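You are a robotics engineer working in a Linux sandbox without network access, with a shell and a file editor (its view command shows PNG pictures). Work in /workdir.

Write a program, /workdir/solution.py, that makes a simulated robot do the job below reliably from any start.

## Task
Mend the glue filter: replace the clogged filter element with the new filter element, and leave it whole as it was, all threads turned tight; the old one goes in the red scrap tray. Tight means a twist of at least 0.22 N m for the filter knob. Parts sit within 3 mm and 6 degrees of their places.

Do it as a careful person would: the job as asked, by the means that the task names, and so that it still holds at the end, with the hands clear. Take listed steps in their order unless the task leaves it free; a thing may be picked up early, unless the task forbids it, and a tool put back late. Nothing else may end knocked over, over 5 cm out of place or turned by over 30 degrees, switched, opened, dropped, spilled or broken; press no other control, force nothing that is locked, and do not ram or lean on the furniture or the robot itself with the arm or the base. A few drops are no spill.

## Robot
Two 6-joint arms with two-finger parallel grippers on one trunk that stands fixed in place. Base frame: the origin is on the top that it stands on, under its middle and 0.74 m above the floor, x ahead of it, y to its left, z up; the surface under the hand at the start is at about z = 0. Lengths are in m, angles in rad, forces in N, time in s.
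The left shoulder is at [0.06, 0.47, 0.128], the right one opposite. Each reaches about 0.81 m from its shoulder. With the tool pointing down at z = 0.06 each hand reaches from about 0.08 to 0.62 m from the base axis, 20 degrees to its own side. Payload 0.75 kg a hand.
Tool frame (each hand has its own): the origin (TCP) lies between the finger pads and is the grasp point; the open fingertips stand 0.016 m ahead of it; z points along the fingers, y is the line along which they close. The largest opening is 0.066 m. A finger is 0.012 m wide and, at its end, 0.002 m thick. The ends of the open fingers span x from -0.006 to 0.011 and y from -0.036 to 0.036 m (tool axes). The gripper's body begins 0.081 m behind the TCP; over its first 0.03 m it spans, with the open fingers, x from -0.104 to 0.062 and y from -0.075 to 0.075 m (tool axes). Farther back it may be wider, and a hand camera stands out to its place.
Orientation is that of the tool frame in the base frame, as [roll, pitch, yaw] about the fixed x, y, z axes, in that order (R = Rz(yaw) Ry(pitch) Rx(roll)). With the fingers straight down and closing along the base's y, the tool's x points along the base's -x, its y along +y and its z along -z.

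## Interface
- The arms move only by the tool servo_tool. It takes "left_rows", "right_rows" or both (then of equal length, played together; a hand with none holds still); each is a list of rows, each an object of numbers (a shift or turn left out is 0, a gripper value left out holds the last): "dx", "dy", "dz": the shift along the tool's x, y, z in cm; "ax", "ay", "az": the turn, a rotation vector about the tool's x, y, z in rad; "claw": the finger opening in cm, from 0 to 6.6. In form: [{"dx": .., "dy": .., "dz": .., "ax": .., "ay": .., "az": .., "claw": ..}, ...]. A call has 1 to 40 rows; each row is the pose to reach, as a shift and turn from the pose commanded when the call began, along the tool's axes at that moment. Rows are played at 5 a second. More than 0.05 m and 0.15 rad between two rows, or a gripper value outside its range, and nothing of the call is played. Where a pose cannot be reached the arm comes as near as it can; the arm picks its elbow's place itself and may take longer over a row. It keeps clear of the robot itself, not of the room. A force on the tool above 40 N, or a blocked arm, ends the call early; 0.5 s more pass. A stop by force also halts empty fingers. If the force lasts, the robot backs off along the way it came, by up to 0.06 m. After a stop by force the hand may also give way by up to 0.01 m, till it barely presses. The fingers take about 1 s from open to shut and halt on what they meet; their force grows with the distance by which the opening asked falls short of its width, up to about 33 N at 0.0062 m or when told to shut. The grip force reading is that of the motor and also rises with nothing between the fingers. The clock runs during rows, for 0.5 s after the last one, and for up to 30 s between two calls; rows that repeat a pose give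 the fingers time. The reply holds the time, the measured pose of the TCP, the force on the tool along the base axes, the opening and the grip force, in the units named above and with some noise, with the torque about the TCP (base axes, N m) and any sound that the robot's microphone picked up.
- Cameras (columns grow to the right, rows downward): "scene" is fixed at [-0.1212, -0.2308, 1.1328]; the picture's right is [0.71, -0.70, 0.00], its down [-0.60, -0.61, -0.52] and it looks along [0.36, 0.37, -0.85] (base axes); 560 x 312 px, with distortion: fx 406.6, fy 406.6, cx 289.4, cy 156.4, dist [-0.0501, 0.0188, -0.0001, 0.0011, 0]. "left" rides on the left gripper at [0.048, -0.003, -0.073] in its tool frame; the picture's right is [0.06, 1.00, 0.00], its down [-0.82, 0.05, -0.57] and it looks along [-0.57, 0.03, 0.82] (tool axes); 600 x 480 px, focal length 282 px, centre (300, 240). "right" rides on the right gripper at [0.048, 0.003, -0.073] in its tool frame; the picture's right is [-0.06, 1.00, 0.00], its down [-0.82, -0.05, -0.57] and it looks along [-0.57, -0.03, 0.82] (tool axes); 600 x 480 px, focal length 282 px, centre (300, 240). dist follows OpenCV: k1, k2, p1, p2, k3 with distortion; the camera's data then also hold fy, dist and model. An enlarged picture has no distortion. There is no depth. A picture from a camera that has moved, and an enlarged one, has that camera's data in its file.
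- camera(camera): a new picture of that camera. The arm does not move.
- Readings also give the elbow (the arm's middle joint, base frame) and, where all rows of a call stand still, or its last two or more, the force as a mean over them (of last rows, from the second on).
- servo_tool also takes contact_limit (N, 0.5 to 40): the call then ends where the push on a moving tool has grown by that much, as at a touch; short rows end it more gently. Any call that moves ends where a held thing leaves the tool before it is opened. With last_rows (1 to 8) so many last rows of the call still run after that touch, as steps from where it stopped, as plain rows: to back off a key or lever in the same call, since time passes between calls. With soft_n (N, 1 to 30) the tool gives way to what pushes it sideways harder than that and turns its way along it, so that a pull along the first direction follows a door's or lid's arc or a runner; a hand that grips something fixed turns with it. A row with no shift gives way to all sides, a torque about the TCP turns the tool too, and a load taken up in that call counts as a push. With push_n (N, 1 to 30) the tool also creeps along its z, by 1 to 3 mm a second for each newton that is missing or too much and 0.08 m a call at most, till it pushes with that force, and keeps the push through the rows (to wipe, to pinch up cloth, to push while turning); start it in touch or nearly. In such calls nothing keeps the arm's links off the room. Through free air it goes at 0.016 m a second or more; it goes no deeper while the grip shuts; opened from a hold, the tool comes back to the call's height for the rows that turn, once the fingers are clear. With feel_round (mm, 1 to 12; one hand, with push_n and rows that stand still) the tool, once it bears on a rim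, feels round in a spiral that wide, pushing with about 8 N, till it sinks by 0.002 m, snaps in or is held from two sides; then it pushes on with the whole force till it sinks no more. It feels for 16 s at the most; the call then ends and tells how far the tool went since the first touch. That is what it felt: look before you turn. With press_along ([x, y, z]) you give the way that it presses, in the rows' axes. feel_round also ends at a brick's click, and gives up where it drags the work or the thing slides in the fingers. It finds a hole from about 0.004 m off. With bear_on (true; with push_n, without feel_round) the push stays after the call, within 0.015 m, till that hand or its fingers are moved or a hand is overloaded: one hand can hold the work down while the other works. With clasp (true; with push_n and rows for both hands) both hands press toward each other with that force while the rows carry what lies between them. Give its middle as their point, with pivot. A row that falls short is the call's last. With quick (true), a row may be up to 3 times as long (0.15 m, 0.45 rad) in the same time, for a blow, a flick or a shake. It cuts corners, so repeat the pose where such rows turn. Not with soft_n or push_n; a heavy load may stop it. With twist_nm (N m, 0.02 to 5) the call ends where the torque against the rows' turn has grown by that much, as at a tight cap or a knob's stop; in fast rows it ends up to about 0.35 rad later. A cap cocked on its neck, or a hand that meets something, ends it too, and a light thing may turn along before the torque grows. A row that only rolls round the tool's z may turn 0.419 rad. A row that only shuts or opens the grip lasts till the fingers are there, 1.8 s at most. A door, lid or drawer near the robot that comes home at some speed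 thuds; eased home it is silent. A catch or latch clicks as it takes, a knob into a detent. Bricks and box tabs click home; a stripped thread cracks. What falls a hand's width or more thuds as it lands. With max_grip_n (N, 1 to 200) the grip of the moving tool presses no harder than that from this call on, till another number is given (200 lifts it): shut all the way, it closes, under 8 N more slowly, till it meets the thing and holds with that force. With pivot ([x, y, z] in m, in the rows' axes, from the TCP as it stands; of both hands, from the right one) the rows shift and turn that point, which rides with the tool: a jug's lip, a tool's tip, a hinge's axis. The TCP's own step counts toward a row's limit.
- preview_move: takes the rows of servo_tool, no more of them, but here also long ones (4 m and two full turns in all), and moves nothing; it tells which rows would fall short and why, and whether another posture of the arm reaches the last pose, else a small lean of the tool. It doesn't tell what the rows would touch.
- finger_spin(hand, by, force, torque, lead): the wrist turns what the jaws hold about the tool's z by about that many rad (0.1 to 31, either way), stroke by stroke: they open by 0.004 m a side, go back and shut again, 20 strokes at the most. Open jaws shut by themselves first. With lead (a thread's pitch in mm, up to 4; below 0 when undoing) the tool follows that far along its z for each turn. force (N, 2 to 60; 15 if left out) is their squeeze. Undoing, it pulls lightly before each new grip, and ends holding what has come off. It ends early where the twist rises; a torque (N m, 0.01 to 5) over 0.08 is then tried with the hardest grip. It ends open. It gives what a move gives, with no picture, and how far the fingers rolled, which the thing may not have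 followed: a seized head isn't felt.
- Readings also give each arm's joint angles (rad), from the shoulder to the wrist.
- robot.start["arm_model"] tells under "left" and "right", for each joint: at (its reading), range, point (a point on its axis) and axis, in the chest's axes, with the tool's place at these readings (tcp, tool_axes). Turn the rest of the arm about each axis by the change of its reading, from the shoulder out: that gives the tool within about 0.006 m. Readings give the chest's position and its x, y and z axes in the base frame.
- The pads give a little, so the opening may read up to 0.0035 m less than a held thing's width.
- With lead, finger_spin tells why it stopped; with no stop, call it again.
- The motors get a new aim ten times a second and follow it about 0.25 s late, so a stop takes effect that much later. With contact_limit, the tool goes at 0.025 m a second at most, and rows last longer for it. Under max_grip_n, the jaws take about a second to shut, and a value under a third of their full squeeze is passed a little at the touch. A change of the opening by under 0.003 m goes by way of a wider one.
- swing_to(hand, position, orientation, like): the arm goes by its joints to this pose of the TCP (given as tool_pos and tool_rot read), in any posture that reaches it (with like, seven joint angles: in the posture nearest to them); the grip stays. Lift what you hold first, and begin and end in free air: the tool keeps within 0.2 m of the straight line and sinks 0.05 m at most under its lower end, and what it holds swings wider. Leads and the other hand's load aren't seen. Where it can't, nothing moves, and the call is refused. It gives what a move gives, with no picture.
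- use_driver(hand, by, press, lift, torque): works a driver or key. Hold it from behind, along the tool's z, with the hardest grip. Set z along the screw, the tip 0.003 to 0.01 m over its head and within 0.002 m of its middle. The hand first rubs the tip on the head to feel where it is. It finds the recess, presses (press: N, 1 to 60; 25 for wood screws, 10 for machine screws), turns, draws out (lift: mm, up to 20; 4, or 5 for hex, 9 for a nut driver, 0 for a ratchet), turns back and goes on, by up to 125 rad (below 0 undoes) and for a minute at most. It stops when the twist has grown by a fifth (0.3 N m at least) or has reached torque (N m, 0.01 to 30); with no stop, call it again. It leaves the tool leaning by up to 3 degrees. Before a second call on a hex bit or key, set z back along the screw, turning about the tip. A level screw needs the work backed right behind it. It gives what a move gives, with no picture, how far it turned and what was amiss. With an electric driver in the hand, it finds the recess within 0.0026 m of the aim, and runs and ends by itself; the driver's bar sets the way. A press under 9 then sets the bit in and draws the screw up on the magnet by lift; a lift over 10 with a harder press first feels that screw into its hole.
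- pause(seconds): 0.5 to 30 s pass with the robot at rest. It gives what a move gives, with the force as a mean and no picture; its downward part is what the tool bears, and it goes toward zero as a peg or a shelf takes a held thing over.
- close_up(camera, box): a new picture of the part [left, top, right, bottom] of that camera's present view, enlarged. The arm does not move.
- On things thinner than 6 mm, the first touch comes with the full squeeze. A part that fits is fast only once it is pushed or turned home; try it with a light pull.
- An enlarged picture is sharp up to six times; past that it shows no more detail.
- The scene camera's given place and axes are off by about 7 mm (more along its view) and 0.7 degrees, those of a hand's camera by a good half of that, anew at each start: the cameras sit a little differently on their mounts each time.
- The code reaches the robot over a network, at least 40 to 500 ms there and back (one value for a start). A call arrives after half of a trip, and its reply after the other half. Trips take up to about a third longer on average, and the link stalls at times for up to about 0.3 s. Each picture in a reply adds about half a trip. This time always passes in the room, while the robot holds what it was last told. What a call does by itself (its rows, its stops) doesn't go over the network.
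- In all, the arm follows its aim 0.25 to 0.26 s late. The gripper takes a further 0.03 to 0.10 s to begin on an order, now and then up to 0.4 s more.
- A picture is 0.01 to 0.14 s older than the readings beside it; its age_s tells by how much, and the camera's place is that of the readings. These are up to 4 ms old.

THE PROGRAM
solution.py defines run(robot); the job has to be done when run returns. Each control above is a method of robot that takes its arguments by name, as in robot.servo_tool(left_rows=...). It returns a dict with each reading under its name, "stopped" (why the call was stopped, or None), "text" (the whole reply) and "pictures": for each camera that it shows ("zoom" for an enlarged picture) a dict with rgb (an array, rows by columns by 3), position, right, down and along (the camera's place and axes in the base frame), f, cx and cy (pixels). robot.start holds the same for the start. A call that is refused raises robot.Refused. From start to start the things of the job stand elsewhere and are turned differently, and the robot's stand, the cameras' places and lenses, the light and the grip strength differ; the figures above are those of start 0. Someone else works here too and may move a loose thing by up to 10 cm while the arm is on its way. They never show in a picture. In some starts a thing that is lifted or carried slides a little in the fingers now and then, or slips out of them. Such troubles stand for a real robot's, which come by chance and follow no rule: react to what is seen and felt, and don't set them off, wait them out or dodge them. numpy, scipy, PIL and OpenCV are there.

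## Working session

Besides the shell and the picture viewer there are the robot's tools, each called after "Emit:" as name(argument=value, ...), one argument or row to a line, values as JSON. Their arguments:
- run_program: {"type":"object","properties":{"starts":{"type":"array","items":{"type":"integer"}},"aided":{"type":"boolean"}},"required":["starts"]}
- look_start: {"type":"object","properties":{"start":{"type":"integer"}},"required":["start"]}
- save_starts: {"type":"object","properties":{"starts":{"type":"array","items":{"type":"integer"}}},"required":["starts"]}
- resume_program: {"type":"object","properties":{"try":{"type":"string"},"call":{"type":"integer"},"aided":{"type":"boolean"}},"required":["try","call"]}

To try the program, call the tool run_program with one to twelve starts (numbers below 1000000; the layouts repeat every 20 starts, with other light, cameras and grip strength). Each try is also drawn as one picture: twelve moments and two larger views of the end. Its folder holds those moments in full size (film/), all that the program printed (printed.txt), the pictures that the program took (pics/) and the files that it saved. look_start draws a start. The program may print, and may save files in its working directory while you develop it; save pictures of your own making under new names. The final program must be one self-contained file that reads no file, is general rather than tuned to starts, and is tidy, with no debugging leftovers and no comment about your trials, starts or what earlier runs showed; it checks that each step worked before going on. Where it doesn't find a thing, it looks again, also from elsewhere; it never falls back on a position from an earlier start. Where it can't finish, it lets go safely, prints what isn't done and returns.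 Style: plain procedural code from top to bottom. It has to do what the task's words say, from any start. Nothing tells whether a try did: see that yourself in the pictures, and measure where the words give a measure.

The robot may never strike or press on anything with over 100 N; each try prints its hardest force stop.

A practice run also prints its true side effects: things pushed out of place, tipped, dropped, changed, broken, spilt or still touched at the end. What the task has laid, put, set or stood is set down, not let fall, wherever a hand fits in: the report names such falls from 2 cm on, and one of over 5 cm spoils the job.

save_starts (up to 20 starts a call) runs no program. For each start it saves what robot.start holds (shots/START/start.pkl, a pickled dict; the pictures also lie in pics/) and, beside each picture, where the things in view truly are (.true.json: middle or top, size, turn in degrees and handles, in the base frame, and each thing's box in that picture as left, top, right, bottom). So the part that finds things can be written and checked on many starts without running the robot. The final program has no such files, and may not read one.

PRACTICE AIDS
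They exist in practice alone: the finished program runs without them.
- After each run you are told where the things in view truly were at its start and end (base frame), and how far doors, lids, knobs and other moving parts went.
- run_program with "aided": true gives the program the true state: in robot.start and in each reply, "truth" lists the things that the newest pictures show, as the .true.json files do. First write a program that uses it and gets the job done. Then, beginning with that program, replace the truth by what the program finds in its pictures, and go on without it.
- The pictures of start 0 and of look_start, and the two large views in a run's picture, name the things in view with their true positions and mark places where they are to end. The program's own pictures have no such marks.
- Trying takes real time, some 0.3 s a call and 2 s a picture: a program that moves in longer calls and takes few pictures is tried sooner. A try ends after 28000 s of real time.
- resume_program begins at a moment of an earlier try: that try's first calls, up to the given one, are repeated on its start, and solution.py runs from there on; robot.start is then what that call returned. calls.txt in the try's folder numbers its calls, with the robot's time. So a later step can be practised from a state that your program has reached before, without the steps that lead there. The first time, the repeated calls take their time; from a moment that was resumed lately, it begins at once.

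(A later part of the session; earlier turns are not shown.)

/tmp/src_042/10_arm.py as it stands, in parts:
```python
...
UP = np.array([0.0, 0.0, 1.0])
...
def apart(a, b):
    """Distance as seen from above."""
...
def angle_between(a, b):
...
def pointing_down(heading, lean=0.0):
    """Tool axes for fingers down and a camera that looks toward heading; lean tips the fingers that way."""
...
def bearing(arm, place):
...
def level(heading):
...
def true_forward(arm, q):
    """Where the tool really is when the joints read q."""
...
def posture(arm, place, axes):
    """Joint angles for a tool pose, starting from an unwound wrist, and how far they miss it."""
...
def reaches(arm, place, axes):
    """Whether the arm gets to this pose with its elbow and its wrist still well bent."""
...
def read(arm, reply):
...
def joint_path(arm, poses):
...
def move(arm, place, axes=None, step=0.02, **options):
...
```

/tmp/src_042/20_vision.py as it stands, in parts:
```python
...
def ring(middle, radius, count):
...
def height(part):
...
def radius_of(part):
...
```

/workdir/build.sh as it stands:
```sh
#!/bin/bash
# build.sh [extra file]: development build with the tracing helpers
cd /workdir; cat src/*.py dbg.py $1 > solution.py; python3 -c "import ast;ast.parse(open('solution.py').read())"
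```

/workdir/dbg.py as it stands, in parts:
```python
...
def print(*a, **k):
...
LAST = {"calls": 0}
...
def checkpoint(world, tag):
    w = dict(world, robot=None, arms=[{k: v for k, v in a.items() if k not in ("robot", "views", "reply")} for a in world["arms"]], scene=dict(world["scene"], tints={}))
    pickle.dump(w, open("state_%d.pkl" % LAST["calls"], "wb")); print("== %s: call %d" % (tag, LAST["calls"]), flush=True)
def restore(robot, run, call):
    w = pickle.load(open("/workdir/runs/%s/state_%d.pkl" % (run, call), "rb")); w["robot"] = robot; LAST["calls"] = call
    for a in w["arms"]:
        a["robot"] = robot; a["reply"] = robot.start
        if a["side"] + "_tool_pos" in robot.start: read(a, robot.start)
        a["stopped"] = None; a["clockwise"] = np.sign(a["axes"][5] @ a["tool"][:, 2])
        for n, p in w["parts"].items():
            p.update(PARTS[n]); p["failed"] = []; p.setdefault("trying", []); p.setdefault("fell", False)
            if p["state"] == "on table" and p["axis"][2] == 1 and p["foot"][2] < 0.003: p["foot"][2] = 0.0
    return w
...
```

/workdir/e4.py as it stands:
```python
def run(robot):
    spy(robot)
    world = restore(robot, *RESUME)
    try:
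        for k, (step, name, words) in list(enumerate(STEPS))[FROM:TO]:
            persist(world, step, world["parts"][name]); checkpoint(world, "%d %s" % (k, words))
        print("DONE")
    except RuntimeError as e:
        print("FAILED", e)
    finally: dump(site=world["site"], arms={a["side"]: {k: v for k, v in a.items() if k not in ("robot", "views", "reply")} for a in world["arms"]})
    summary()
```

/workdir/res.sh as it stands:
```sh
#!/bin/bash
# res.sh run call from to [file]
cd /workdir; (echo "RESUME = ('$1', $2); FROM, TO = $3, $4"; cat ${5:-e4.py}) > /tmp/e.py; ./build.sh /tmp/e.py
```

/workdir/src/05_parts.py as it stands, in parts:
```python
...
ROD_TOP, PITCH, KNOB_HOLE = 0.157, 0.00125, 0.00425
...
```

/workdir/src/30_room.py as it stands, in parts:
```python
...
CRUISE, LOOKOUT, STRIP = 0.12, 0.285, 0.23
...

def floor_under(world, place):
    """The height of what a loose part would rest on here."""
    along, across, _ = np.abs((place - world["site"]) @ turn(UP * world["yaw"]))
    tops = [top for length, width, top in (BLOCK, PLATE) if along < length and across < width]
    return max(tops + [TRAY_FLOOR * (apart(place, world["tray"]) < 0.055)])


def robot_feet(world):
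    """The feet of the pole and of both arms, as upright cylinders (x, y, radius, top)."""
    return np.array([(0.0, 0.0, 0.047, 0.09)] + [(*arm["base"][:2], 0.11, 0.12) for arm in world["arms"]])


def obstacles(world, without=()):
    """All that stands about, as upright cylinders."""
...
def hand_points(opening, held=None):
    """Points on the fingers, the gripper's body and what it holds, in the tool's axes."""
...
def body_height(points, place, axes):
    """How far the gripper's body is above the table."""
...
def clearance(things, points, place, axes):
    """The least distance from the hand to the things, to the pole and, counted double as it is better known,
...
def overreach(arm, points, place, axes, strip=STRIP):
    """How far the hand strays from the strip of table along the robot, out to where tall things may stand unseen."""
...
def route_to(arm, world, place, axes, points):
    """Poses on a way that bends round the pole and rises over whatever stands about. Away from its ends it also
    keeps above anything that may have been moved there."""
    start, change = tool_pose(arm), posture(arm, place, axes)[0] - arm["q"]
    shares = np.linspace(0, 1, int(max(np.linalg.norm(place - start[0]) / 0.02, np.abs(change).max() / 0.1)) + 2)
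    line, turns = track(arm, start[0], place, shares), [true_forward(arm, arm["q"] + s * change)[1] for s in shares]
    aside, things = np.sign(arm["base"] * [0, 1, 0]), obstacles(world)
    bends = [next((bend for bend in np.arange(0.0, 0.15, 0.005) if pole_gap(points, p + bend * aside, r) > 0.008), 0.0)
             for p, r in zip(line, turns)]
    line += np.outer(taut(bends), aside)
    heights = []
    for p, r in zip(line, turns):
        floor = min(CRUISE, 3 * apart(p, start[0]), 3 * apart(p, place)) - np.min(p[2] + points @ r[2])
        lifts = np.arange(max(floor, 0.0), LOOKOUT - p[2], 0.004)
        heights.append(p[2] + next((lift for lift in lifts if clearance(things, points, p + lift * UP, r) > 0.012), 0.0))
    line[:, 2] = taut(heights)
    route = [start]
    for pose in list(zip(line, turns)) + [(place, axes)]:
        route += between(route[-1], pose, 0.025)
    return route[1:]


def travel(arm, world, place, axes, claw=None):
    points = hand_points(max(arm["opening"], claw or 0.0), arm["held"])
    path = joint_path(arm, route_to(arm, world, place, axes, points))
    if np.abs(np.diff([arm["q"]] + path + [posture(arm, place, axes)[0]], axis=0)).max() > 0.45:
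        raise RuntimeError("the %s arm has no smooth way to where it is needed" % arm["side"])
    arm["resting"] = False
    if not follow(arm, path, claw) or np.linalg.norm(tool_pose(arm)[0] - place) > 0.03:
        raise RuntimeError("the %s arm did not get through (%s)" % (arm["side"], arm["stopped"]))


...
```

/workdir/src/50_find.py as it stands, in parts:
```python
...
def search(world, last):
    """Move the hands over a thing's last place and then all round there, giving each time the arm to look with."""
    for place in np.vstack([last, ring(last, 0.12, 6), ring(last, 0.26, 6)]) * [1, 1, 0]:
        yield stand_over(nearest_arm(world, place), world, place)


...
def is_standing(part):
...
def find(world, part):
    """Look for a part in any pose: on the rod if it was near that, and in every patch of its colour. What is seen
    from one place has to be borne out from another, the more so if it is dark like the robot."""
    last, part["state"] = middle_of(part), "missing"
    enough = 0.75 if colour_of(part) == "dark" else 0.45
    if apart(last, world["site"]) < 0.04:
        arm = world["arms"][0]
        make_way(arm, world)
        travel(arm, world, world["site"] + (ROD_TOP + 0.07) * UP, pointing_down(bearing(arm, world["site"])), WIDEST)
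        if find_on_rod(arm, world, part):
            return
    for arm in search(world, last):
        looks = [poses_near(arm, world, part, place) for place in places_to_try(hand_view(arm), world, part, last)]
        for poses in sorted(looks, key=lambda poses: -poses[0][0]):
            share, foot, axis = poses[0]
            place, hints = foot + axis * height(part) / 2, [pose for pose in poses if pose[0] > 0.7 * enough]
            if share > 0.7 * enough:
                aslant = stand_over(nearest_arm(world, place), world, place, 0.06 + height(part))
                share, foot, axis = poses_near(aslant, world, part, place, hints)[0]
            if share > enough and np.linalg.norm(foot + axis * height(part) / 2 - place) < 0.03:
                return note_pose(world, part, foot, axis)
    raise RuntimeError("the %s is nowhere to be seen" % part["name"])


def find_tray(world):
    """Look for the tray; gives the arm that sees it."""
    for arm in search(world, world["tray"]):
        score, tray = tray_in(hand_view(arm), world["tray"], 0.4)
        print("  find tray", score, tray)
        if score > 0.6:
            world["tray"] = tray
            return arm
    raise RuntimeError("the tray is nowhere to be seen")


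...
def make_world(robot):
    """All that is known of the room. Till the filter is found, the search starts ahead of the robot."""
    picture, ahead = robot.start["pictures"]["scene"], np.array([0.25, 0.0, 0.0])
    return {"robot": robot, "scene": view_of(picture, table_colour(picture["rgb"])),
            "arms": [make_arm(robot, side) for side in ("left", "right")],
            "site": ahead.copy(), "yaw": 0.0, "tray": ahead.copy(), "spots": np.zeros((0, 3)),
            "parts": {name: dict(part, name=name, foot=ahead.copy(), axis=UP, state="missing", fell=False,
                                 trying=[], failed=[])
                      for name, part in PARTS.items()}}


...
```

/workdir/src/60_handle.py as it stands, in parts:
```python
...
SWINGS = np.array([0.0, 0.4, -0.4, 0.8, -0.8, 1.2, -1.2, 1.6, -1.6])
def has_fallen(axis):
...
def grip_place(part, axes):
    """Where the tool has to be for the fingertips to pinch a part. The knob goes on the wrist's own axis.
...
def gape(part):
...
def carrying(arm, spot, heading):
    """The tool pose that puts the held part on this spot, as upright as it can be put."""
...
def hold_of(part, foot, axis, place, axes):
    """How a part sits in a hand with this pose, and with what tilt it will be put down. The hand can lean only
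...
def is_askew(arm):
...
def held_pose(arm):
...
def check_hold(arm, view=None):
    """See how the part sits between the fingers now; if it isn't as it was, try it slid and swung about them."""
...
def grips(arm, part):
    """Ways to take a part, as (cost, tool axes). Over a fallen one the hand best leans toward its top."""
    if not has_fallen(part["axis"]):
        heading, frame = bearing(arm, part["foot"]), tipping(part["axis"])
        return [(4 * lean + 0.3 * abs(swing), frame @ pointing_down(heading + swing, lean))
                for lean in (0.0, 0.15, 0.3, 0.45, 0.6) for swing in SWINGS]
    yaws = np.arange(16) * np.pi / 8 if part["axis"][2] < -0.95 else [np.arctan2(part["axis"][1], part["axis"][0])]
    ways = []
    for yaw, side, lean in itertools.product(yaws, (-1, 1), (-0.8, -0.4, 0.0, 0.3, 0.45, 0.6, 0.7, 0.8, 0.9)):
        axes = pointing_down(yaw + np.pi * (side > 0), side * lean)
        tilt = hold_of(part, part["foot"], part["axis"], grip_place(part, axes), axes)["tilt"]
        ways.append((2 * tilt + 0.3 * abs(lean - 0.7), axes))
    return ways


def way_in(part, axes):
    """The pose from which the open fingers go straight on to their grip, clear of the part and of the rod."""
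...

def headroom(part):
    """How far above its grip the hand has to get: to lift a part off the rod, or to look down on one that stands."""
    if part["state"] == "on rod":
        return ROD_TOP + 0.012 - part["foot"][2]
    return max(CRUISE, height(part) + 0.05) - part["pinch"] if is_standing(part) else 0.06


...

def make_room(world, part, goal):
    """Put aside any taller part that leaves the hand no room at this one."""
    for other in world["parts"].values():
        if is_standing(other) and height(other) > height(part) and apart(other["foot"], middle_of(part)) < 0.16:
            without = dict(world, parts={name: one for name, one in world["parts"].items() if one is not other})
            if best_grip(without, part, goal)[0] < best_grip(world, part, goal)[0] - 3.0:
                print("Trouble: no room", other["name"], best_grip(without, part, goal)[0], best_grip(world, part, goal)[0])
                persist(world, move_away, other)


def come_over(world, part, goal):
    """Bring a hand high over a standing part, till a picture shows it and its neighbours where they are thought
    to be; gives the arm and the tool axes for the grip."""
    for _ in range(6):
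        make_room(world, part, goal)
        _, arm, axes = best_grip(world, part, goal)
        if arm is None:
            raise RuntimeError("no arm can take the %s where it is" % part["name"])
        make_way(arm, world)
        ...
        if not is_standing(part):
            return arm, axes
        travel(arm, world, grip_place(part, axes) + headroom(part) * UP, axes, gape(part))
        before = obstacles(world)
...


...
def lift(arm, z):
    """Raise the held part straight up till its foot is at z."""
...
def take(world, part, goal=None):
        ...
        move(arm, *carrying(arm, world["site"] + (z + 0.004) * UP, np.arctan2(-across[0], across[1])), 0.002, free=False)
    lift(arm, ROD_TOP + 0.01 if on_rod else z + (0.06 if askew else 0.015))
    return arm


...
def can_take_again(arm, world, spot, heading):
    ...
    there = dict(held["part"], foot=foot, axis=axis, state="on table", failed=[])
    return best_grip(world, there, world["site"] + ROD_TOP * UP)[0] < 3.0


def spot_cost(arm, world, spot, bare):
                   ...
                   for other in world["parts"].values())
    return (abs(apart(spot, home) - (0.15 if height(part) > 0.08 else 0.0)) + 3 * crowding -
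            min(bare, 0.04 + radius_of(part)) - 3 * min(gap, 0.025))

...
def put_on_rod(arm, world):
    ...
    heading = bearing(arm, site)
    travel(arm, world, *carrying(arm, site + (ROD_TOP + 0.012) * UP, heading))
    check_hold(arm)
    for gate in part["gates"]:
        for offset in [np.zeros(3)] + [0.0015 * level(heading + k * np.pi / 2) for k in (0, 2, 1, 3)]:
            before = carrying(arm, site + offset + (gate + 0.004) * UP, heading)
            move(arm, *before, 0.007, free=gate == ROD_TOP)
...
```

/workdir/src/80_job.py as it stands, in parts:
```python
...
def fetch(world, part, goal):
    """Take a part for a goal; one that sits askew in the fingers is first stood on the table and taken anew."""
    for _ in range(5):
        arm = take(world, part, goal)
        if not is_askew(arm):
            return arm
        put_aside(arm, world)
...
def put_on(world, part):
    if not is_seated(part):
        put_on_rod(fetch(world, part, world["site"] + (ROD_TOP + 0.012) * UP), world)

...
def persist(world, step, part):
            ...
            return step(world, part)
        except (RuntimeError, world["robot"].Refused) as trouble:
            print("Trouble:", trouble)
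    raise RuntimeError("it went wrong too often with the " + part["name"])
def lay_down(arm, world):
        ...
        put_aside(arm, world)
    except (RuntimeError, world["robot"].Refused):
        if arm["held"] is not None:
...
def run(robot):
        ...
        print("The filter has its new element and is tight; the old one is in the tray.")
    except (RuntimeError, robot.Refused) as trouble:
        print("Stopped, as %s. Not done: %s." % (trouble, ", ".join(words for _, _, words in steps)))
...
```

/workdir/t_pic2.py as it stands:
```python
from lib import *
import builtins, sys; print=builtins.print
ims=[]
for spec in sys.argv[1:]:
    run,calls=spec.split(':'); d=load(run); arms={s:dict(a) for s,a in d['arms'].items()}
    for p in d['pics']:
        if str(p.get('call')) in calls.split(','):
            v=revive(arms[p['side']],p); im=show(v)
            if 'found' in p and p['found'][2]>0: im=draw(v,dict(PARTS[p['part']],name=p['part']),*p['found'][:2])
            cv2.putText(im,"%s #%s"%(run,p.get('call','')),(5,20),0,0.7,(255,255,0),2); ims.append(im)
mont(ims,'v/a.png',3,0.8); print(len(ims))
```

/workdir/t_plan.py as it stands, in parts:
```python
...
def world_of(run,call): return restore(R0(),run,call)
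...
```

View /workdir/v/a.png

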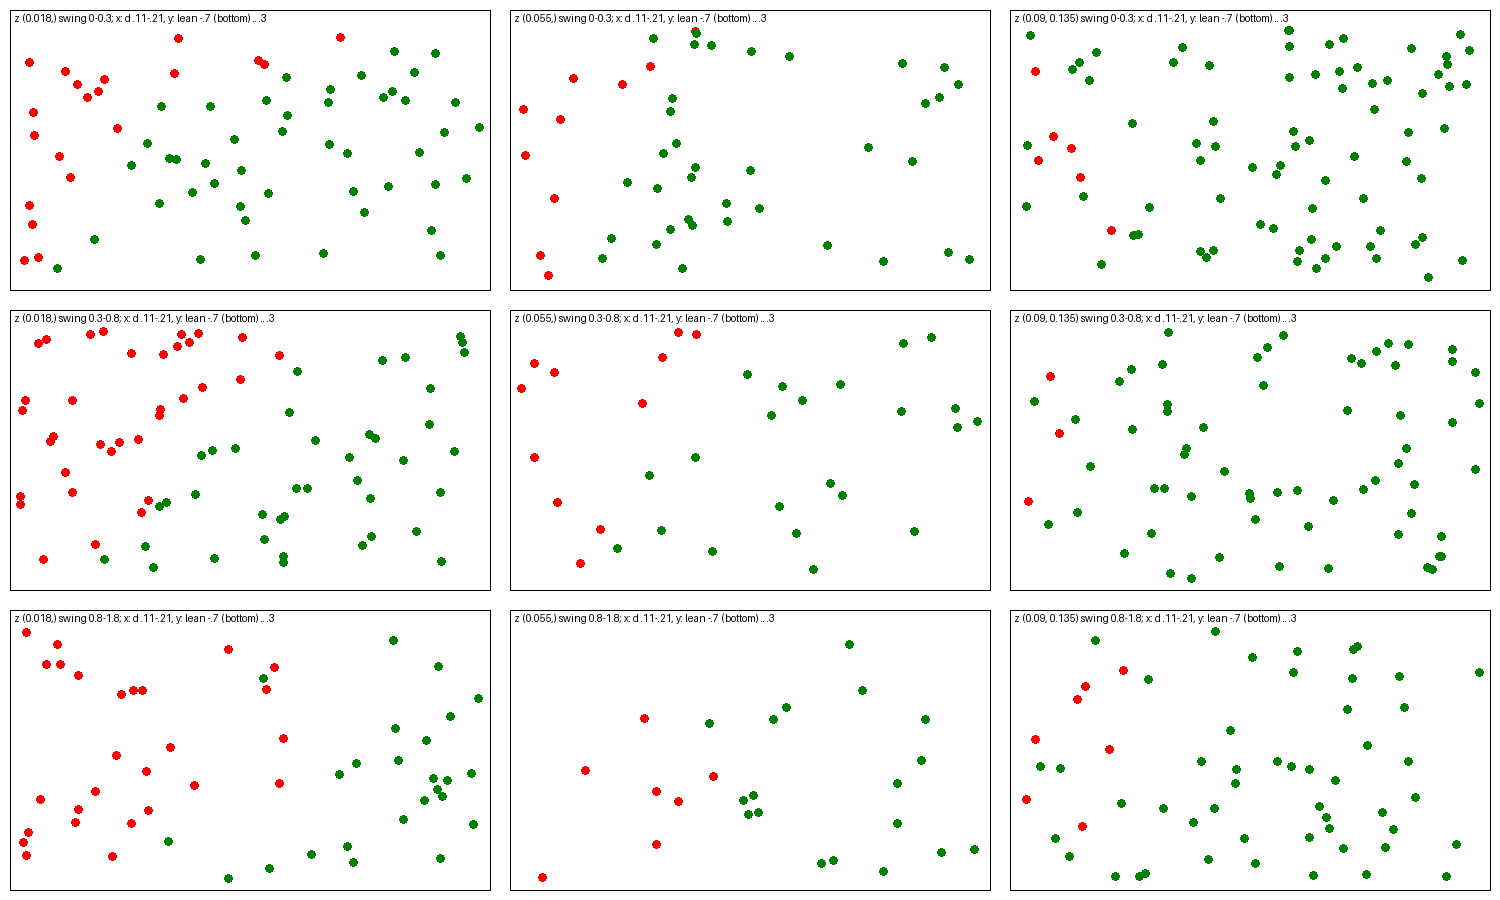

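```bash
cd /workdir; cat >> t_probe.py <<'E'
res=[]
for r in np.arange(0.07,0.125,0.005):
  for top in np.arange(0.07,0.16,0.01):
    T=np.array([(0.06,0.47,r,top)])
    g=[]
    for o in F:
        x,y,z=(o[1]+pts@o[2].T).T; g.append(np.min(np.maximum(np.hypot(x-0.06,y-0.47)-r,z-top)))
    g=np.array(g); res.append((int(((g>0)&~ok).sum()*2+((g<=0)&ok).sum()),round(r,3),round(top,2),int(((g>0)&~ok).sum()),int(((g<=0)&ok).sum())))
print(sorted(res)[:8], [x for x in res if x[1]==0.11 and x[2]==0.12])
r,top=sorted(res)[0][1:3]
for o,i,k in zip(F,I,ok):
    x,y,z=(o[1]+pts@o[2].T).T; g=np.min(np.maximum(np.hypot(x-0.06,y-0.47)-r,z-top))
    if g>0.003 and not k: print(np.round(i,3),round(g,3),np.round(o[3],2))
E
python3 t_probe.py | tail -n +18
```

```text
[(37, np.float64(0.115), np.float64(0.08), 4, 29), (41, np.float64(0.11), np.float64(0.08), 11, 19), (45, np.float64(0.11), np.float64(0.09), 5, 35), (46, np.float64(0.105), np.float64(0.09), 10, 26), (46, np.float64(0.12), np.float64(0.08), 1, 44), (47, np.float64(0.105), np.float64(0.08), 18, 11), (49, np.float64(0.115), np.float64(0.09), 1, 47), (51, np.float64(0.1), np.float64(0.11), 7, 37)] [(91, np.float64(0.11), np.float64(0.12), 2, 87)]
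```

```bash
cd /workdir; python3 - <<'E'
def sub(p, old, new, n=1):
    s=open(p).read(); assert s.count(old)==n, (p, old, s.count(old)); open(p,'w').write(s.replace(old,new))
R='src/30_room.py'; F='src/50_find.py'; H='src/60_handle.py'; K='src/70_knob.py'; J='src/80_job.py'
sub(R,'0.11, 0.12) for arm','0.112, 0.082) for arm')
sub(R,'''def floor_under(''','''def over_rod(world, part):
    """Where a part's foot is clear of the rod, even if it slides a little in the fingers."""
    return world["site"] + (ROD_TOP + 0.01 + height(part) / 4) * UP


def floor_under(''')
sub(R,'''    heights = []
    for p, r in zip(line, turns):
        floor = min(CRUISE, 3 * apart(p, start[0]), 3 * apart(p, place)) - np.min(p[2] + points @ r[2])
        lifts = np.arange(max(floor, 0.0), LOOKOUT - p[2], 0.004)
        heights.append(p[2] + next((lift for lift in lifts if clearance(things, points, p + lift * UP, r) > 0.012), 0.0))
''','''    heights, slide = [], height(arm["held"]["part"]) / 4 if arm["held"] else 0.0
    for p, r in zip(line, turns):
        floor = min(CRUISE, 3 * apart(p, start[0]), 3 * apart(p, place)) - np.min(p[2] + points @ r[2])
        lifts = (lift for lift in np.arange(max(floor, 0.0), LOOKOUT - p[2], 0.004)
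                 if clearance(things, points, p + (lift - slide) * UP, r) > 0.01)
        heights.append(p[2] + next(lifts, 0.0))
''')
sub(R,'''    points = hand_points(max(arm["opening"], claw or 0.0), arm["held"])
    path = joint_path(arm, route_to(arm, world, place, axes, points))
    if np.abs(np.diff([arm["q"]] + path + [posture(arm, place, axes)[0]], axis=0)).max() > 0.45:
        raise RuntimeError("the %s arm has no smooth way to where it is needed" % arm["side"])
''','''    """Take the hand to a pose: by the route if the joints can follow that, or else straight by the joints."""
    points, goal = hand_points(max(arm["opening"], claw or 0.0), arm["held"]), posture(arm, place, axes)[0]
    path = joint_path(arm, route_to(arm, world, place, axes, points))
    if np.abs(np.diff([arm["q"]] + path + [goal], axis=0)).max() > 0.45:
        path = list(np.linspace(arm["q"], goal, int(np.abs(goal - arm["q"]).sum() / 0.08) + 2)[1:])
        if min(clearance(obstacles(world), points, *true_forward(arm, q)[:2]) for q in path) < 0.005:
            raise RuntimeError("the %s arm has no clear way to where it is needed" % arm["side"])
''')
sub(F,'''    for place in np.vstack([last, ring(last, 0.12, 6), ring(last, 0.26, 6)]) * [1, 1, 0]:
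''','''    rings = [ring(last, radius, count) for radius, count in ((0, 1), (0.12, 6), (0.26, 6), (0.06, 3), (0.36, 8))]
    for place in np.vstack(rings) * [1, 1, 0]:
''')
sub(F,'raise RuntimeError("the %s is nowhere','raise LookupError("the %s is nowhere',2)
sub(F,'raise RuntimeError("the tray is nowhere','raise LookupError("the tray is nowhere')
sub(F,'''    return {"robot": robot, "scene"''','''    return {"robot": robot, "mishaps": (RuntimeError, ValueError, robot.Refused),
            "scene"''')
sub(H,'''        return [(4 * lean + 0.3 * abs(swing), frame @ pointing_down(heading + swing, lean))
                for lean in (0.0, 0.15, 0.3, 0.45, 0.6) for swing in SWINGS]''','''        return [(4 * abs(lean) + 0.3 * abs(swing), frame @ pointing_down(heading + swing, lean))
                for lean in (0.0, 0.15, 0.3, 0.45, 0.6, -0.3, -0.5, -0.68) for swing in SWINGS]''')
s=open(H).read(); a=s.index('def headroom('); b=s.index('def make_room(')
s=s[:a]+'''def headroom(world, part):
    """How far above its grip the hand has to get: to lift a part off the rod, or to look down on one that stands."""
    if part["state"] == "on rod":
        return over_rod(world, part)[2] - part["foot"][2]
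    return max(CRUISE, height(part) + 0.05) - part["pinch"] if is_standing(part) else 0.06


def can_lift(arm, world, part, axes):
    """Whether an arm can grip a part with these tool axes and raise it, without meeting the robot."""
    place = grip_place(part, axes)
    return all(clearance(robot_feet(world), hand_points(gape(part)), stop, axes) > 0.0 and reaches(arm, stop, axes)
               for stop in (place, way_in(part, axes)[0], place + headroom(world, part) * UP))


def can_put(arm, goal):
    """Whether an arm can bring what it holds to the goal, upright."""
    return not is_askew(arm) and reaches(arm, *carrying(arm, goal, bearing(arm, goal)))


def best_grip(world, part, goal):
    """The cost, the arm and the tool axes of the best way to take a part, if there is one. It thinks less of grips
    that went wrong before, and of those that have to be changed on the way to the goal."""
    stack = ["filter"] + [name for name, other in world["parts"].items() if other["state"] == "on rod"]
    things = obstacles(world, stack if part["state"] == "on rod" else [part["name"]])
    points, choices, best = hand_points(gape(part)), [], (np.inf, None, None)
    for rank, arm in enumerate(world["arms"]):
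        for cost, axes in grips(arm, part):
            hand = points, grip_place(part, axes), axes
            room = clearance(things, *hand)
            cost += 0.5 * rank + 30 * overreach(arm, *hand)
            cost += 100 * max(0.02 - room, 0.0) + 400 * max(0.003 - room, 0.0)
            cost += sum(0.5 if np.linalg.norm(axes - other) < 0.3 else 0.1
                        for side, other in part["failed"] if side == arm["side"])
            if room > -0.03 and body_height(*hand) > 0.006:
                choices.append((cost, arm, axes))
    for cost, arm, axes in sorted(choices, key=lambda choice: choice[0]):
        if cost < best[0] and can_lift(arm, world, part, axes):
            holding = dict(arm, held=hold_of(part, part["foot"], part["axis"], grip_place(part, axes), axes))
            if goal is not None and not has_fallen(part["axis"]) and not can_put(holding, goal):
                cost += 3.0
            if cost < best[0]:
                best = cost, arm, axes
    return best


'''+s[b:]
open(H,'w').write(s)
sub(H,'+ headroom(part) * UP, axes, gape(part))','+ headroom(world, part) * UP, axes, gape(part))')
sub(H,'lift(arm, ROD_TOP + 0.01 if on_rod else','lift(arm, over_rod(world, part)[2] if on_rod else')
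sub(H,'best_grip(world, there, world["site"] + ROD_TOP * UP)','best_grip(world, there, over_rod(world, there))')
sub(H,'''    return (abs(apart(spot, home) - (0.15 if height(part) > 0.08 else 0.0)) + 3 * crowding -
''','''    crowding += max(0.22 - apart(spot, arm["base"]), 0.0)
    return (abs(apart(spot, home) - (0.15 if height(part) > 0.08 else 0.0)) + 3 * crowding -
''')
sub(H,'''    travel(arm, world, *carrying(arm, site + (ROD_TOP + 0.012) * UP, heading))
    check_hold(arm)
    for gate in part["gates"]:
        for offset in [np.zeros(3)] + [0.0015 * level(heading + k * np.pi / 2) for k in (0, 2, 1, 3)]:
            before =''','''    travel(arm, world, *carrying(arm, over_rod(world, part), heading))
    check_hold(arm)
    move(arm, *carrying(arm, site + (ROD_TOP + 0.012) * UP, heading), 0.007)
    check_hold(arm)
    for gate in part["gates"]:
        for offset in [np.zeros(3)] + [0.0015 * level(heading + k * np.pi / 2) for k in (0, 2, 1, 3)]:
            foot, axis = held_pose(arm)
            if angle_between(axis, UP) > 0.2 or apart(foot, site) > 0.012 or not can_put(arm, site + gate * UP):
                raise RuntimeError("the %s has shifted in the fingers" % part["name"])
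            before =''')
sub(J,'''    """Take a part for a goal; one that sits askew in the fingers is first stood on the table and taken anew."""''','''    """Take a part for a goal; one that can't get there as it is held is first stood on the table and taken anew."""''')
sub(J,'        if not is_askew(arm):\n','        if can_put(arm, goal):\n')
sub(J,'fetch(world, part, world["site"] + (ROD_TOP + 0.012) * UP)','fetch(world, part, over_rod(world, part))')
sub(J,'''        except (RuntimeError, world["robot"].Refused) as trouble:
            print("Trouble:"''','''        except world["mishaps"] as trouble:
            print("Trouble:"''')
sub(J,'except (RuntimeError, world["robot"].Refused):','except (LookupError, *world["mishaps"]):')
sub(J,'except (RuntimeError, world["robot"].Refused) as trouble:','except world["mishaps"] as trouble:')
sub(J,'except (RuntimeError, robot.Refused) as trouble:','except (LookupError, *world["mishaps"]) as trouble:')
sub('dbg.py','w["robot"] = robot; LAST','w["robot"] = robot; w["mishaps"] = (RuntimeError, ValueError, getattr(robot, "Refused", RuntimeError)); LAST')
sub('dbg.py','w = dict(world, robot=None,','w = dict(world, robot=None, mishaps=None,')
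sub('e4.py','except RuntimeError as e','except (RuntimeError, LookupError) as e')
E
grep -n "headroom\|can_bring" src/*.py t_*.py | cut -c1-120
```

```text
src/60_handle.py:111:def headroom(world, part):
src/60_handle.py:122:               for stop in (place, way_in(part, axes)[0], place + headroom(world, part) * UP))
src/60_handle.py:178:        travel(arm, world, grip_place(part, axes) + headroom(world, part) * UP, axes, gape(part))
```

```bash
cd /workdir; cat > t_moved.py <<'E'
from t_plan import *
import lib, t_plan, collections, re
from PIL import Image, ImageDraw
lib.print=lambda *a,**k:None
jobs=[('038_start123','new element','putting the old'),('038_start123','washer','putting the old'),('038_start125','new element','putting the old'),('038_start125','housing','putting on the disc'),('033_start37','new element','putting the old'),('033_start37','gasket','putting on the new')]
part=int(sys.argv[1]); im=Image.new('RGB',(1500,520),'white'); D=ImageDraw.Draw(im)
for j,(run,name,after) in enumerate(jobs[3*part:3*part+3]):
    call=int(re.search(r'== %s.*: call (\d+)'%after,open(f'runs/{run}/log.txt').read()).group(1)); w=world_of(run,call); h=w['parts'][name]
    px=lambda p:(j*500+250-p[1]*560,330-p[0]*700)
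    D.text((j*500+5,5),run+' '+name,fill='black')
    for x,y,r,t in obstacles(w,[name]):
        a,b=px((x+r,y+r)),px((x-r,y-r)); D.ellipse([*a,*b],outline='grey')
    for x in np.arange(-0.1,0.41,0.03):
        for y in np.arange(-0.42,0.43,0.03):
            T=obstacles(w,[name])
            if np.min(np.hypot(T[:,0]-x,T[:,1]-y)-T[:,2])<radius_of(h)-0.008: continue
            h.update(foot=np.array([x,y,0.0]),axis=UP,state='on table'); c,a,ax=best_grip(w,h,over_rod(w,h)); u,v=px((x,y))
            if a is None: col='black'
            else:
                room=clearance(T,hand_points(gape(h)),grip_place(h,ax),ax); put=can_put(dict(a,held=hold_of(h,h['foot'],UP,grip_place(h,ax),ax)),over_rod(w,h))
                col='red' if room<0 else 'orange' if not put else 'green' if a['side']=='left' else 'blue'
            D.ellipse([u-5,v-5,u+5,v+5],fill=col)
im.save('v/m%d.png'%part)
E
timeout 570 python3 t_moved.py 0 & timeout 570 python3 t_moved.py 1; wait; python3 mont.py v/a.png 1 1 v/m0.png v/m1.png
```

```text
(no output)
```

View /workdir/v/a.png

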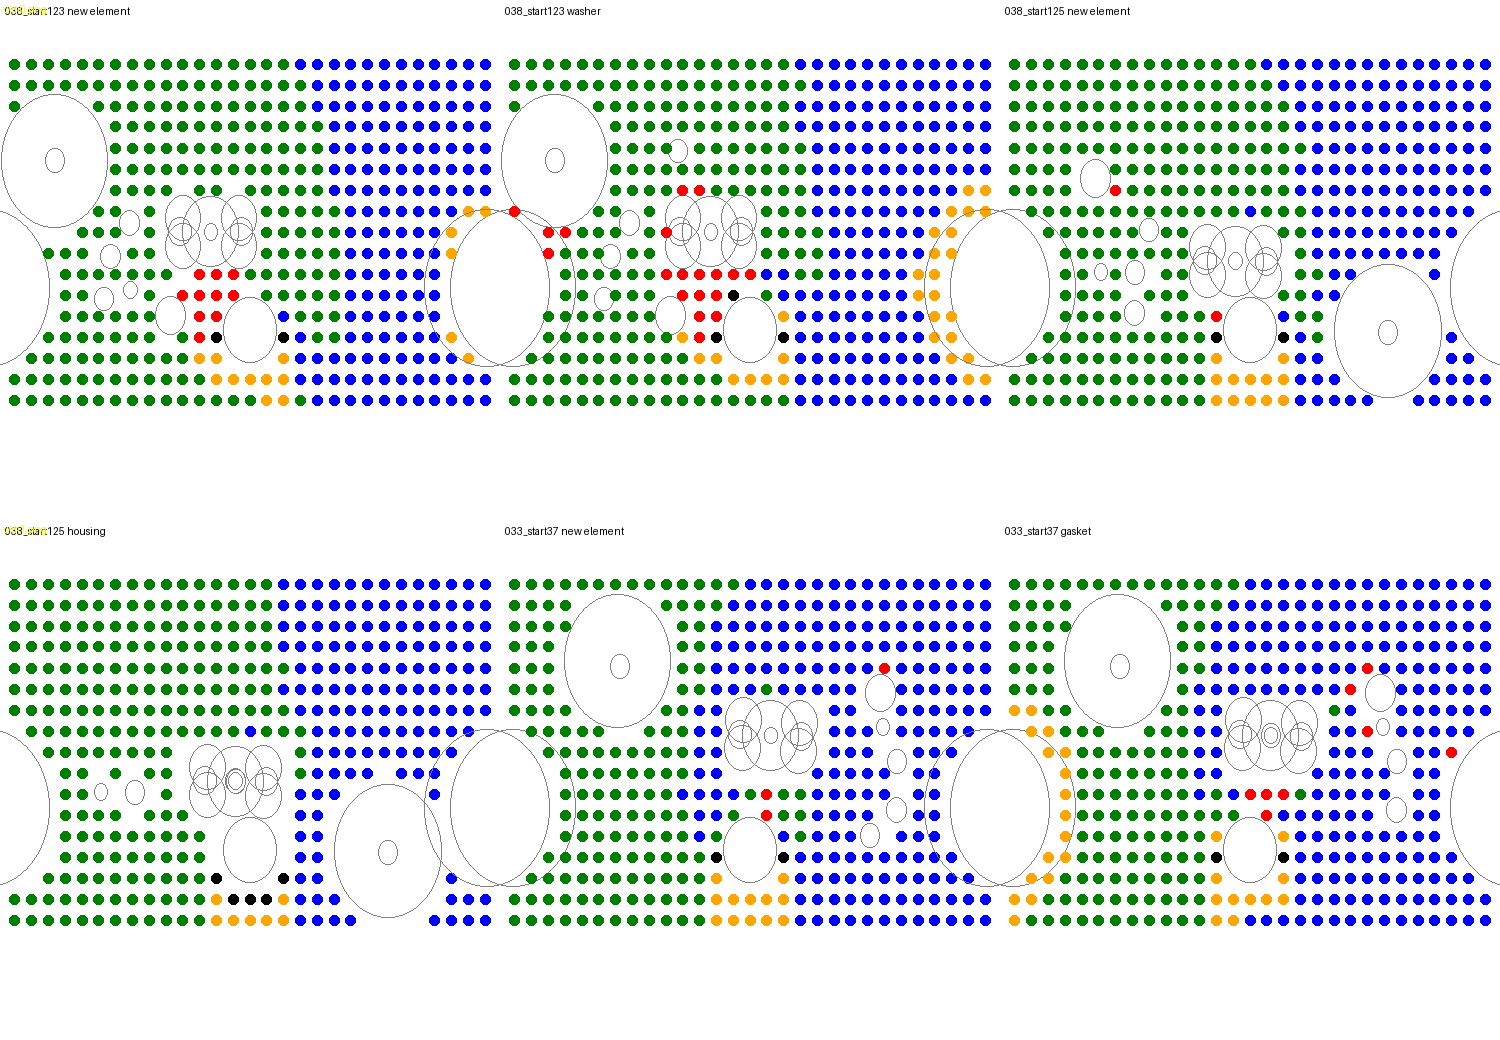

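```bash
cd /workdir; ./res.sh 044_start133 218 7 9
```

```text
(no output)
```

Emit:
resume_program(
  try="044_start133",
  call=218,
  aided=true,
)

```text
start 133: the program ran to its end; ended at 933 s after 252 calls; force stops 0; side effects: ft gasket is still touched; picture: runs/047_start133/film.png
truly, at the start (base frame, m): new filter element middle [0.245, 0.086, 0.03], turned 99.0 degrees; filter housing middle [0.148, 0.02, 0.087], turned -90.0 degrees; filter knob middle [0.148, 0.02, 0.155], turned -90.0 degrees; red scrap tray top [0.248, 0.3, 0.004], turned -90.0 degrees; red scrap tray middle [0.248, 0.3, 0.018], turned -90.0 degrees
truly, at the end (base frame, m): new filter element middle [0.148, 0.02, 0.073], turned 85.0 degrees; element gasket middle [0.148, 0.022, 0.157], turned -97.0 degrees; end disc middle [0.157, 0.165, 0.007], turned -38.0 degrees; filter housing middle [0.0, 0.14, 0.052], turned -43.0 degrees; fibre washer middle [0.103, 0.23, 0.003], turned 79.0 degrees; filter knob middle [0.107, 0.201, 0.012], turned -157.0 degrees; clogged filter element middle [0.242, 0.3, 0.034], turned -53.0 degrees; red scrap tray top [0.248, 0.3, 0.004], turned -90.0 degrees; leaflet middle [0.438, -0.067, 0.133], turned -92.0 degrees; red scrap tray middle [0.248, 0.3, 0.018], turned -90.0 degrees
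mmanded pose now lies on the row's line, as
#397    ! left 822.1 stopped in row 5 (left hand): the force on the tool changed by as much as was asked; the commanded pose now lies on the row's line, as
#399    ! left 824.7 stopped in row 3 (left hand): the force on the tool changed by as much as was asked; the commanded pose now lies on the row's line, as
#401 Trouble: something is under the gasket
#413    ! left 848.0 stopped in row 8 (left hand): the force on the tool changed by as much as was asked; the commanded pose now lies on the row's line, as
#415    ! left 850.9 stopped in row 5 (left hand): the force on the tool changed by as much as was asked; the commanded pose now lies on the row's line, as
#417    ! left 853.8 stopped in row 5 (left hand): the force on the tool changed by as much as was asked; the commanded pose now lies on the row's line, as
#419 Trouble: something is under the gasket
#433    ! left 881.3 stopped in row 9 (left hand): the force on the tool changed by as much as was asked; the commanded pose now lies on the row's line, as
#435    ! left 884.1 stopped in row 4 (left hand): the force on the tool changed by as much as was asked; the commanded pose now lies on the row's line, as
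#437    ! left 886.8 stopped in row 4 (left hand): the force on the tool changed by as much as was asked; the commanded pose now lies on the row's line, as
#439 Trouble: something is under the gasket
#449    ! left 905.0 stopped in row 8 (left hand): the force on the tool changed by as much as was asked; the commanded pose now lies on the row's line, as
#451    ! left 907.7 stopped in row 3 (left hand): the force on the tool changed by as much as was asked; the commanded pose now lies on the row's line, as
#453    ! left 910.5 stopped in row 4 (left hand): the force on the tool changed by as much as was asked; the commanded pose now lies on the row's line, as
#455 Trouble: something is under the gasket
#464    ! left 926.6 stopped in row 8 (left hand): the force on the tool changed by as much as was asked; the commanded pose now lies on the row's line, as
#466    ! left 929.4 stopped in row 3 (left hand): the force on the tool changed by as much as was asked; the commanded pose now lies on the row's line, as
#468    ! left 932.0 stopped in row 3 (left hand): the force on the tool changed by as much as was asked; the commanded pose now lies on the row's line, as
#470 Trouble: something is under the gasket
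#470 FAILED it went wrong too often with the gasket
```

```bash
cd /workdir; ./res.sh 044_start163 289 10 12
```

```text
(no output)
```

Emit:
resume_program(
  try="044_start163",
  call=289,
  aided=true,
)

```text
start 163: the program ran to its end; ended at 821 s after 56 calls; force stops 0; side effects: none; picture: runs/048_start163/film.png
truly, at the start (base frame, m): new filter element middle [0.263, 0.131, 0.03], turned -152.0 degrees; filter housing middle [0.148, 0.07, 0.087], turned -90.0 degrees; filter knob middle [0.148, 0.07, 0.155], turned -90.0 degrees; red scrap tray top [0.248, 0.35, 0.004], turned -90.0 degrees; red scrap tray middle [0.248, 0.35, 0.018], turned -90.0 degrees; leaflet middle [0.465, 0.161, 0.133], turned -100.0 degrees
truly, at the end (base frame, m): filter housing middle [0.149, 0.069, 0.087], turned 23.0 degrees; fibre washer middle [0.148, 0.07, 0.141], turned -91.0 degrees; filter knob middle [0.148, 0.07, 0.162], turned -158.0 degrees; clogged filter element middle [0.247, 0.349, 0.034], turned -47.0 degrees; red scrap tray top [0.248, 0.35, 0.004], turned -90.0 degrees; leaflet middle [0.465, 0.161, 0.133], turned -100.0 degrees; red scrap tray middle [0.248, 0.35, 0.018], turned -90.0 degrees
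#289 Trouble: the left arm has no clear way to where it is needed
#345 DONE
```

```bash
cd /workdir; grep -v "guess\|stock" runs/047_start133/log.txt | head -52 | cut -c1-185; python3 t_pic2.py 047_start133:$(grep -o "see #[0-9]* gasket held" runs/047_start133/log.txt | grep -o "[0-9]*" | uniq | head -6 | paste -sd,)
```

```text
  see #222 gasket on table foot [ 88.1 277.7   0. ] moved [-8. -8.  0.] tilt [0. 0.] share 0.00 TRUE [0.12, 0.36, 0.004] foot [0.0, 0.008] tilt 0
Trouble: the gasket is not where it was
  see #226 gasket missing foot [119.2 360.8   0.3] moved [-2.   7.8 -3.7] tilt [ 0. -0.] share 0.46 TRUE [0.12, 0.36, 0.004] foot [0.0, 0.008] tilt 0
  see #228 gasket missing foot [119.5 360.7   0.6] moved [ 0.3 -0.1 -3.8] tilt [ 0. -0.] share 0.58 TRUE [0.12, 0.36, 0.004] foot [0.0, 0.008] tilt 0
  see #232 gasket on table foot [119.4 360.7  -0.1] moved [-0.2  0.1 -0.1] tilt [ 0. -0.] share 1.00 TRUE [0.12, 0.36, 0.004] foot [0.0, 0.008] tilt 0
   hover left t 538.5 miss [-0.8 -0.6 22.2] deg [-0.  0. -0.] F [0.5, -1.8, 0.2]
   down left t 541.4 miss [-0.3  0.9  0.7] deg [-0.1  0.1 -0.4] F [-0.2, -2.2, -0.3]
   settled left t 541.4 miss [-0.3  0.9  0.7] deg [-0.1  0.1 -0.4] F [-0.2, -2.2, -0.3]
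grip left t 543.0 p [122.5 355.2  18.6] tilt [-8.06 14.86] w 32.8 g 13.5 F [0.3, -0.9, 0.9] M [0.08, -0.01, -0.02] 
  see #235 gasket held foot [119.4 360.5  -0.1] moved [-0.  -0.2 -0.1] tilt [-0.2  0.5] share 1.00 TRUE [0.12, 0.36, 0.004] foot [0.0, 0.008] tilt 0
  hold [ 0.4 -0.1 19.8] [17.4 -0.1]
lifted left t 545.3 p [120.6 358.5  31.4] tilt [-8.23 15.33] w 32.8 g 13.5 F [-1.1, 0.2, -2.3] M [-0.06, -0.03, -0.05] 
  see #238 gasket held foot [147.   19.9 169.6] moved [ 0.4 -2.7 -3.9] tilt [ 0.5 -1.1] share 0.72 TRUE [0.148, 0.02, 0.176] foot [0.157, 0.195] tilt 50
  hold [-3.4 -0.2 22.7] [15.7  0.4]
  see #240 gasket held foot [147.8  21.4 166.2] moved [-0.1  0.   0.3] tilt [ 0.7 -1.7] share 0.73 TRUE [0.149, 0.022, 0.173] foot [0.153, 0.192] tilt 51
  hold [-3.2 -0.3 22.4] [14.4  0.9]
   before left t 555.9 miss [ 0.1  0.2 -2. ] deg [ 0.4  0.1 -0.1] F [0.2, -1.9, 0.6]
   settled left t 560.6 miss [-0.2 -0.2 -0.4] deg [ 0.3  0.1 -0. ] F [-0.3, 4.1, -2.3]
   through left t 563.0 miss [-1.   1.5  4.4] deg [-0.1  0.1 -0.1] F [1.0, -4.3, 9.0]
  see #245 gasket held foot [146.9  22.3 157.9] moved [0.5 0.5 0.5] tilt [ 0.5 -1.9] share 0.71 TRUE [0.147, 0.023, 0.164] foot [0.144, 0.183] tilt 52
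  hold [-2.7  0.2 22. ] [12.4  0.9]
   before left t 565.1 miss [-0.2  1.3 -1. ] deg [ 0.4  0.  -0.1] F [0.4, -1.6, 0.9]
   settled left t 576.6 miss [-1.3  0.   0.1] deg [ 0.4 -0.  -0.2] F [-0.2, -1.4, 3.5]
   through left t 579.1 miss [-1.2  1.1  7.3] deg [-0.7  0.1 -0. ] F [0.1, 0.5, 4.4]
  see #253 gasket held foot [146.5  19.  159.4] moved [-0.  -0.7 -0.8] tilt [ 2.9 -7.1] share 0.75 TRUE [0.147, 0.021, 0.166] foot [0.147, 0.186] tilt 53
  hold [-3.5  0.1 22.7] [4.3 2.2]
   before left t 581.4 miss [-0.6 -0.4  0.7] deg [-0.   0.1  0.2] F [0.0, -1.3, -0.1]
   settled left t 583.8 miss [-0.   0.5  0.3] deg [ 0.2 -0.1 -0.1] F [-0.1, 2.8, -2.5]
   through left t 586.3 miss [-0.7 -0.   1.7] deg [-0.   0.1  0.2] F [-0.1, 0.7, 0.1]
  see #257 gasket held foot [146.5  21.9 155.6] moved [0.  0.2 1. ] tilt [ 1.2 -3. ] share 0.87 TRUE [0.146, 0.024, 0.162] foot [0.141, 0.182] tilt 59
  hold [-3.3  0.1 21.7] [1.2 2.7]
   before left t 588.4 miss [-2.   0.4 -5.4] deg [1.2 0.4 0. ] F [-0.9, 4.3, -1.5]
   settled left t 600.0 miss [-0.1 -1.4 -0.2] deg [-0.4  0.1  0.1] F [0.2, -2.7, 0.2]
   through left t 602.3 miss [-0.3  0.6  4.1] deg [-0.4  0.  -0. ] F [0.4, -0.7, 5.8]
  see #265 gasket held foot [148.1  22.6 158.9] moved [-0.5  1.6  1.8] tilt [-1.1  1.6] share 0.91 TRUE [0.148, 0.024, 0.163] foot [0.143, 0.184] tilt 56
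  hold [-1.6  0.  20. ] [2.7 1.8]
   before left t 604.4 miss [ 0.2  0.7 -0.3] deg [ 0.2 -0.1  0.1] F [1.1, -2.1, 0.8]
   settled left t 616.0 miss [-0.8  0.1  2.1] deg [ 0.1 -0.2 -0.1] F [-0.2, 1.4, -1.4]
   through left t 618.7 miss [-1.5  0.3  6.3] deg [-0.5  0.  -0.1] F [-0.7, 1.2, 3.9]
  see #273 gasket held foot [144.4  20.9 159.9] moved [-0.   0.7  0.7] tilt [0.2 2.9] share 0.90 TRUE [0.145, 0.022, 0.164] foot [0.144, 0.183] tilt 49
  hold [-0.8  0.2 19.3] [5.  2.4]
Trouble: the gasket does not go over the rod
  see #276 gasket held foot [146.9  20.8 171.3] moved [-0.3 -0.  -0.5] tilt [0.1 3.4] share 0.94 TRUE [0.147, 0.022, 0.176] foot [0.157, 0.194] tilt 47
  hold [-0.9 -0.1 19.8] [7.7 3. ]
  see #278 gasket held foot [147.7  19.6 168.1] moved [ 0.4 -0.8 -0.7] tilt [0.1 6.1] share 0.97 TRUE [0.148, 0.021, 0.173] foot [0.155, 0.192] tilt 44
  hold [-1.8  0.1 20.3] [13.5  4.4]
   before left t 628.4 miss [ 0.3  0.4 -1.5] deg [ 0.3 -0.  -0.1] F [0.3, -2.8, 0.9]
   settled left t 633.0 miss [-0.1 -0.   0.3] deg [ 0.  -0.1 -0. ] F [-0.6, 2.0, -0.9]
   through left t 635.5 miss [-0.5  0.3  4.8] deg [-0.5 -0.1  0.1] F [-0.1, -6.4, 10.7]
  see #283 gasket held foot [146.8  20.6 157.3] moved [-0.2  0.1 -0.5] tilt [-0.   3.3] share 0.94 TRUE [0.147, 0.022, 0.163] foot [0.145, 0.18] tilt 39
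  hold [-1.7 -0.1 20.8] [16.1  5. ]
   before left t 637.6 miss [0.4 0.7 0.9] deg [-0.1  0.  -0. ] F [-1.2, 6.1, -2.9]
6
```

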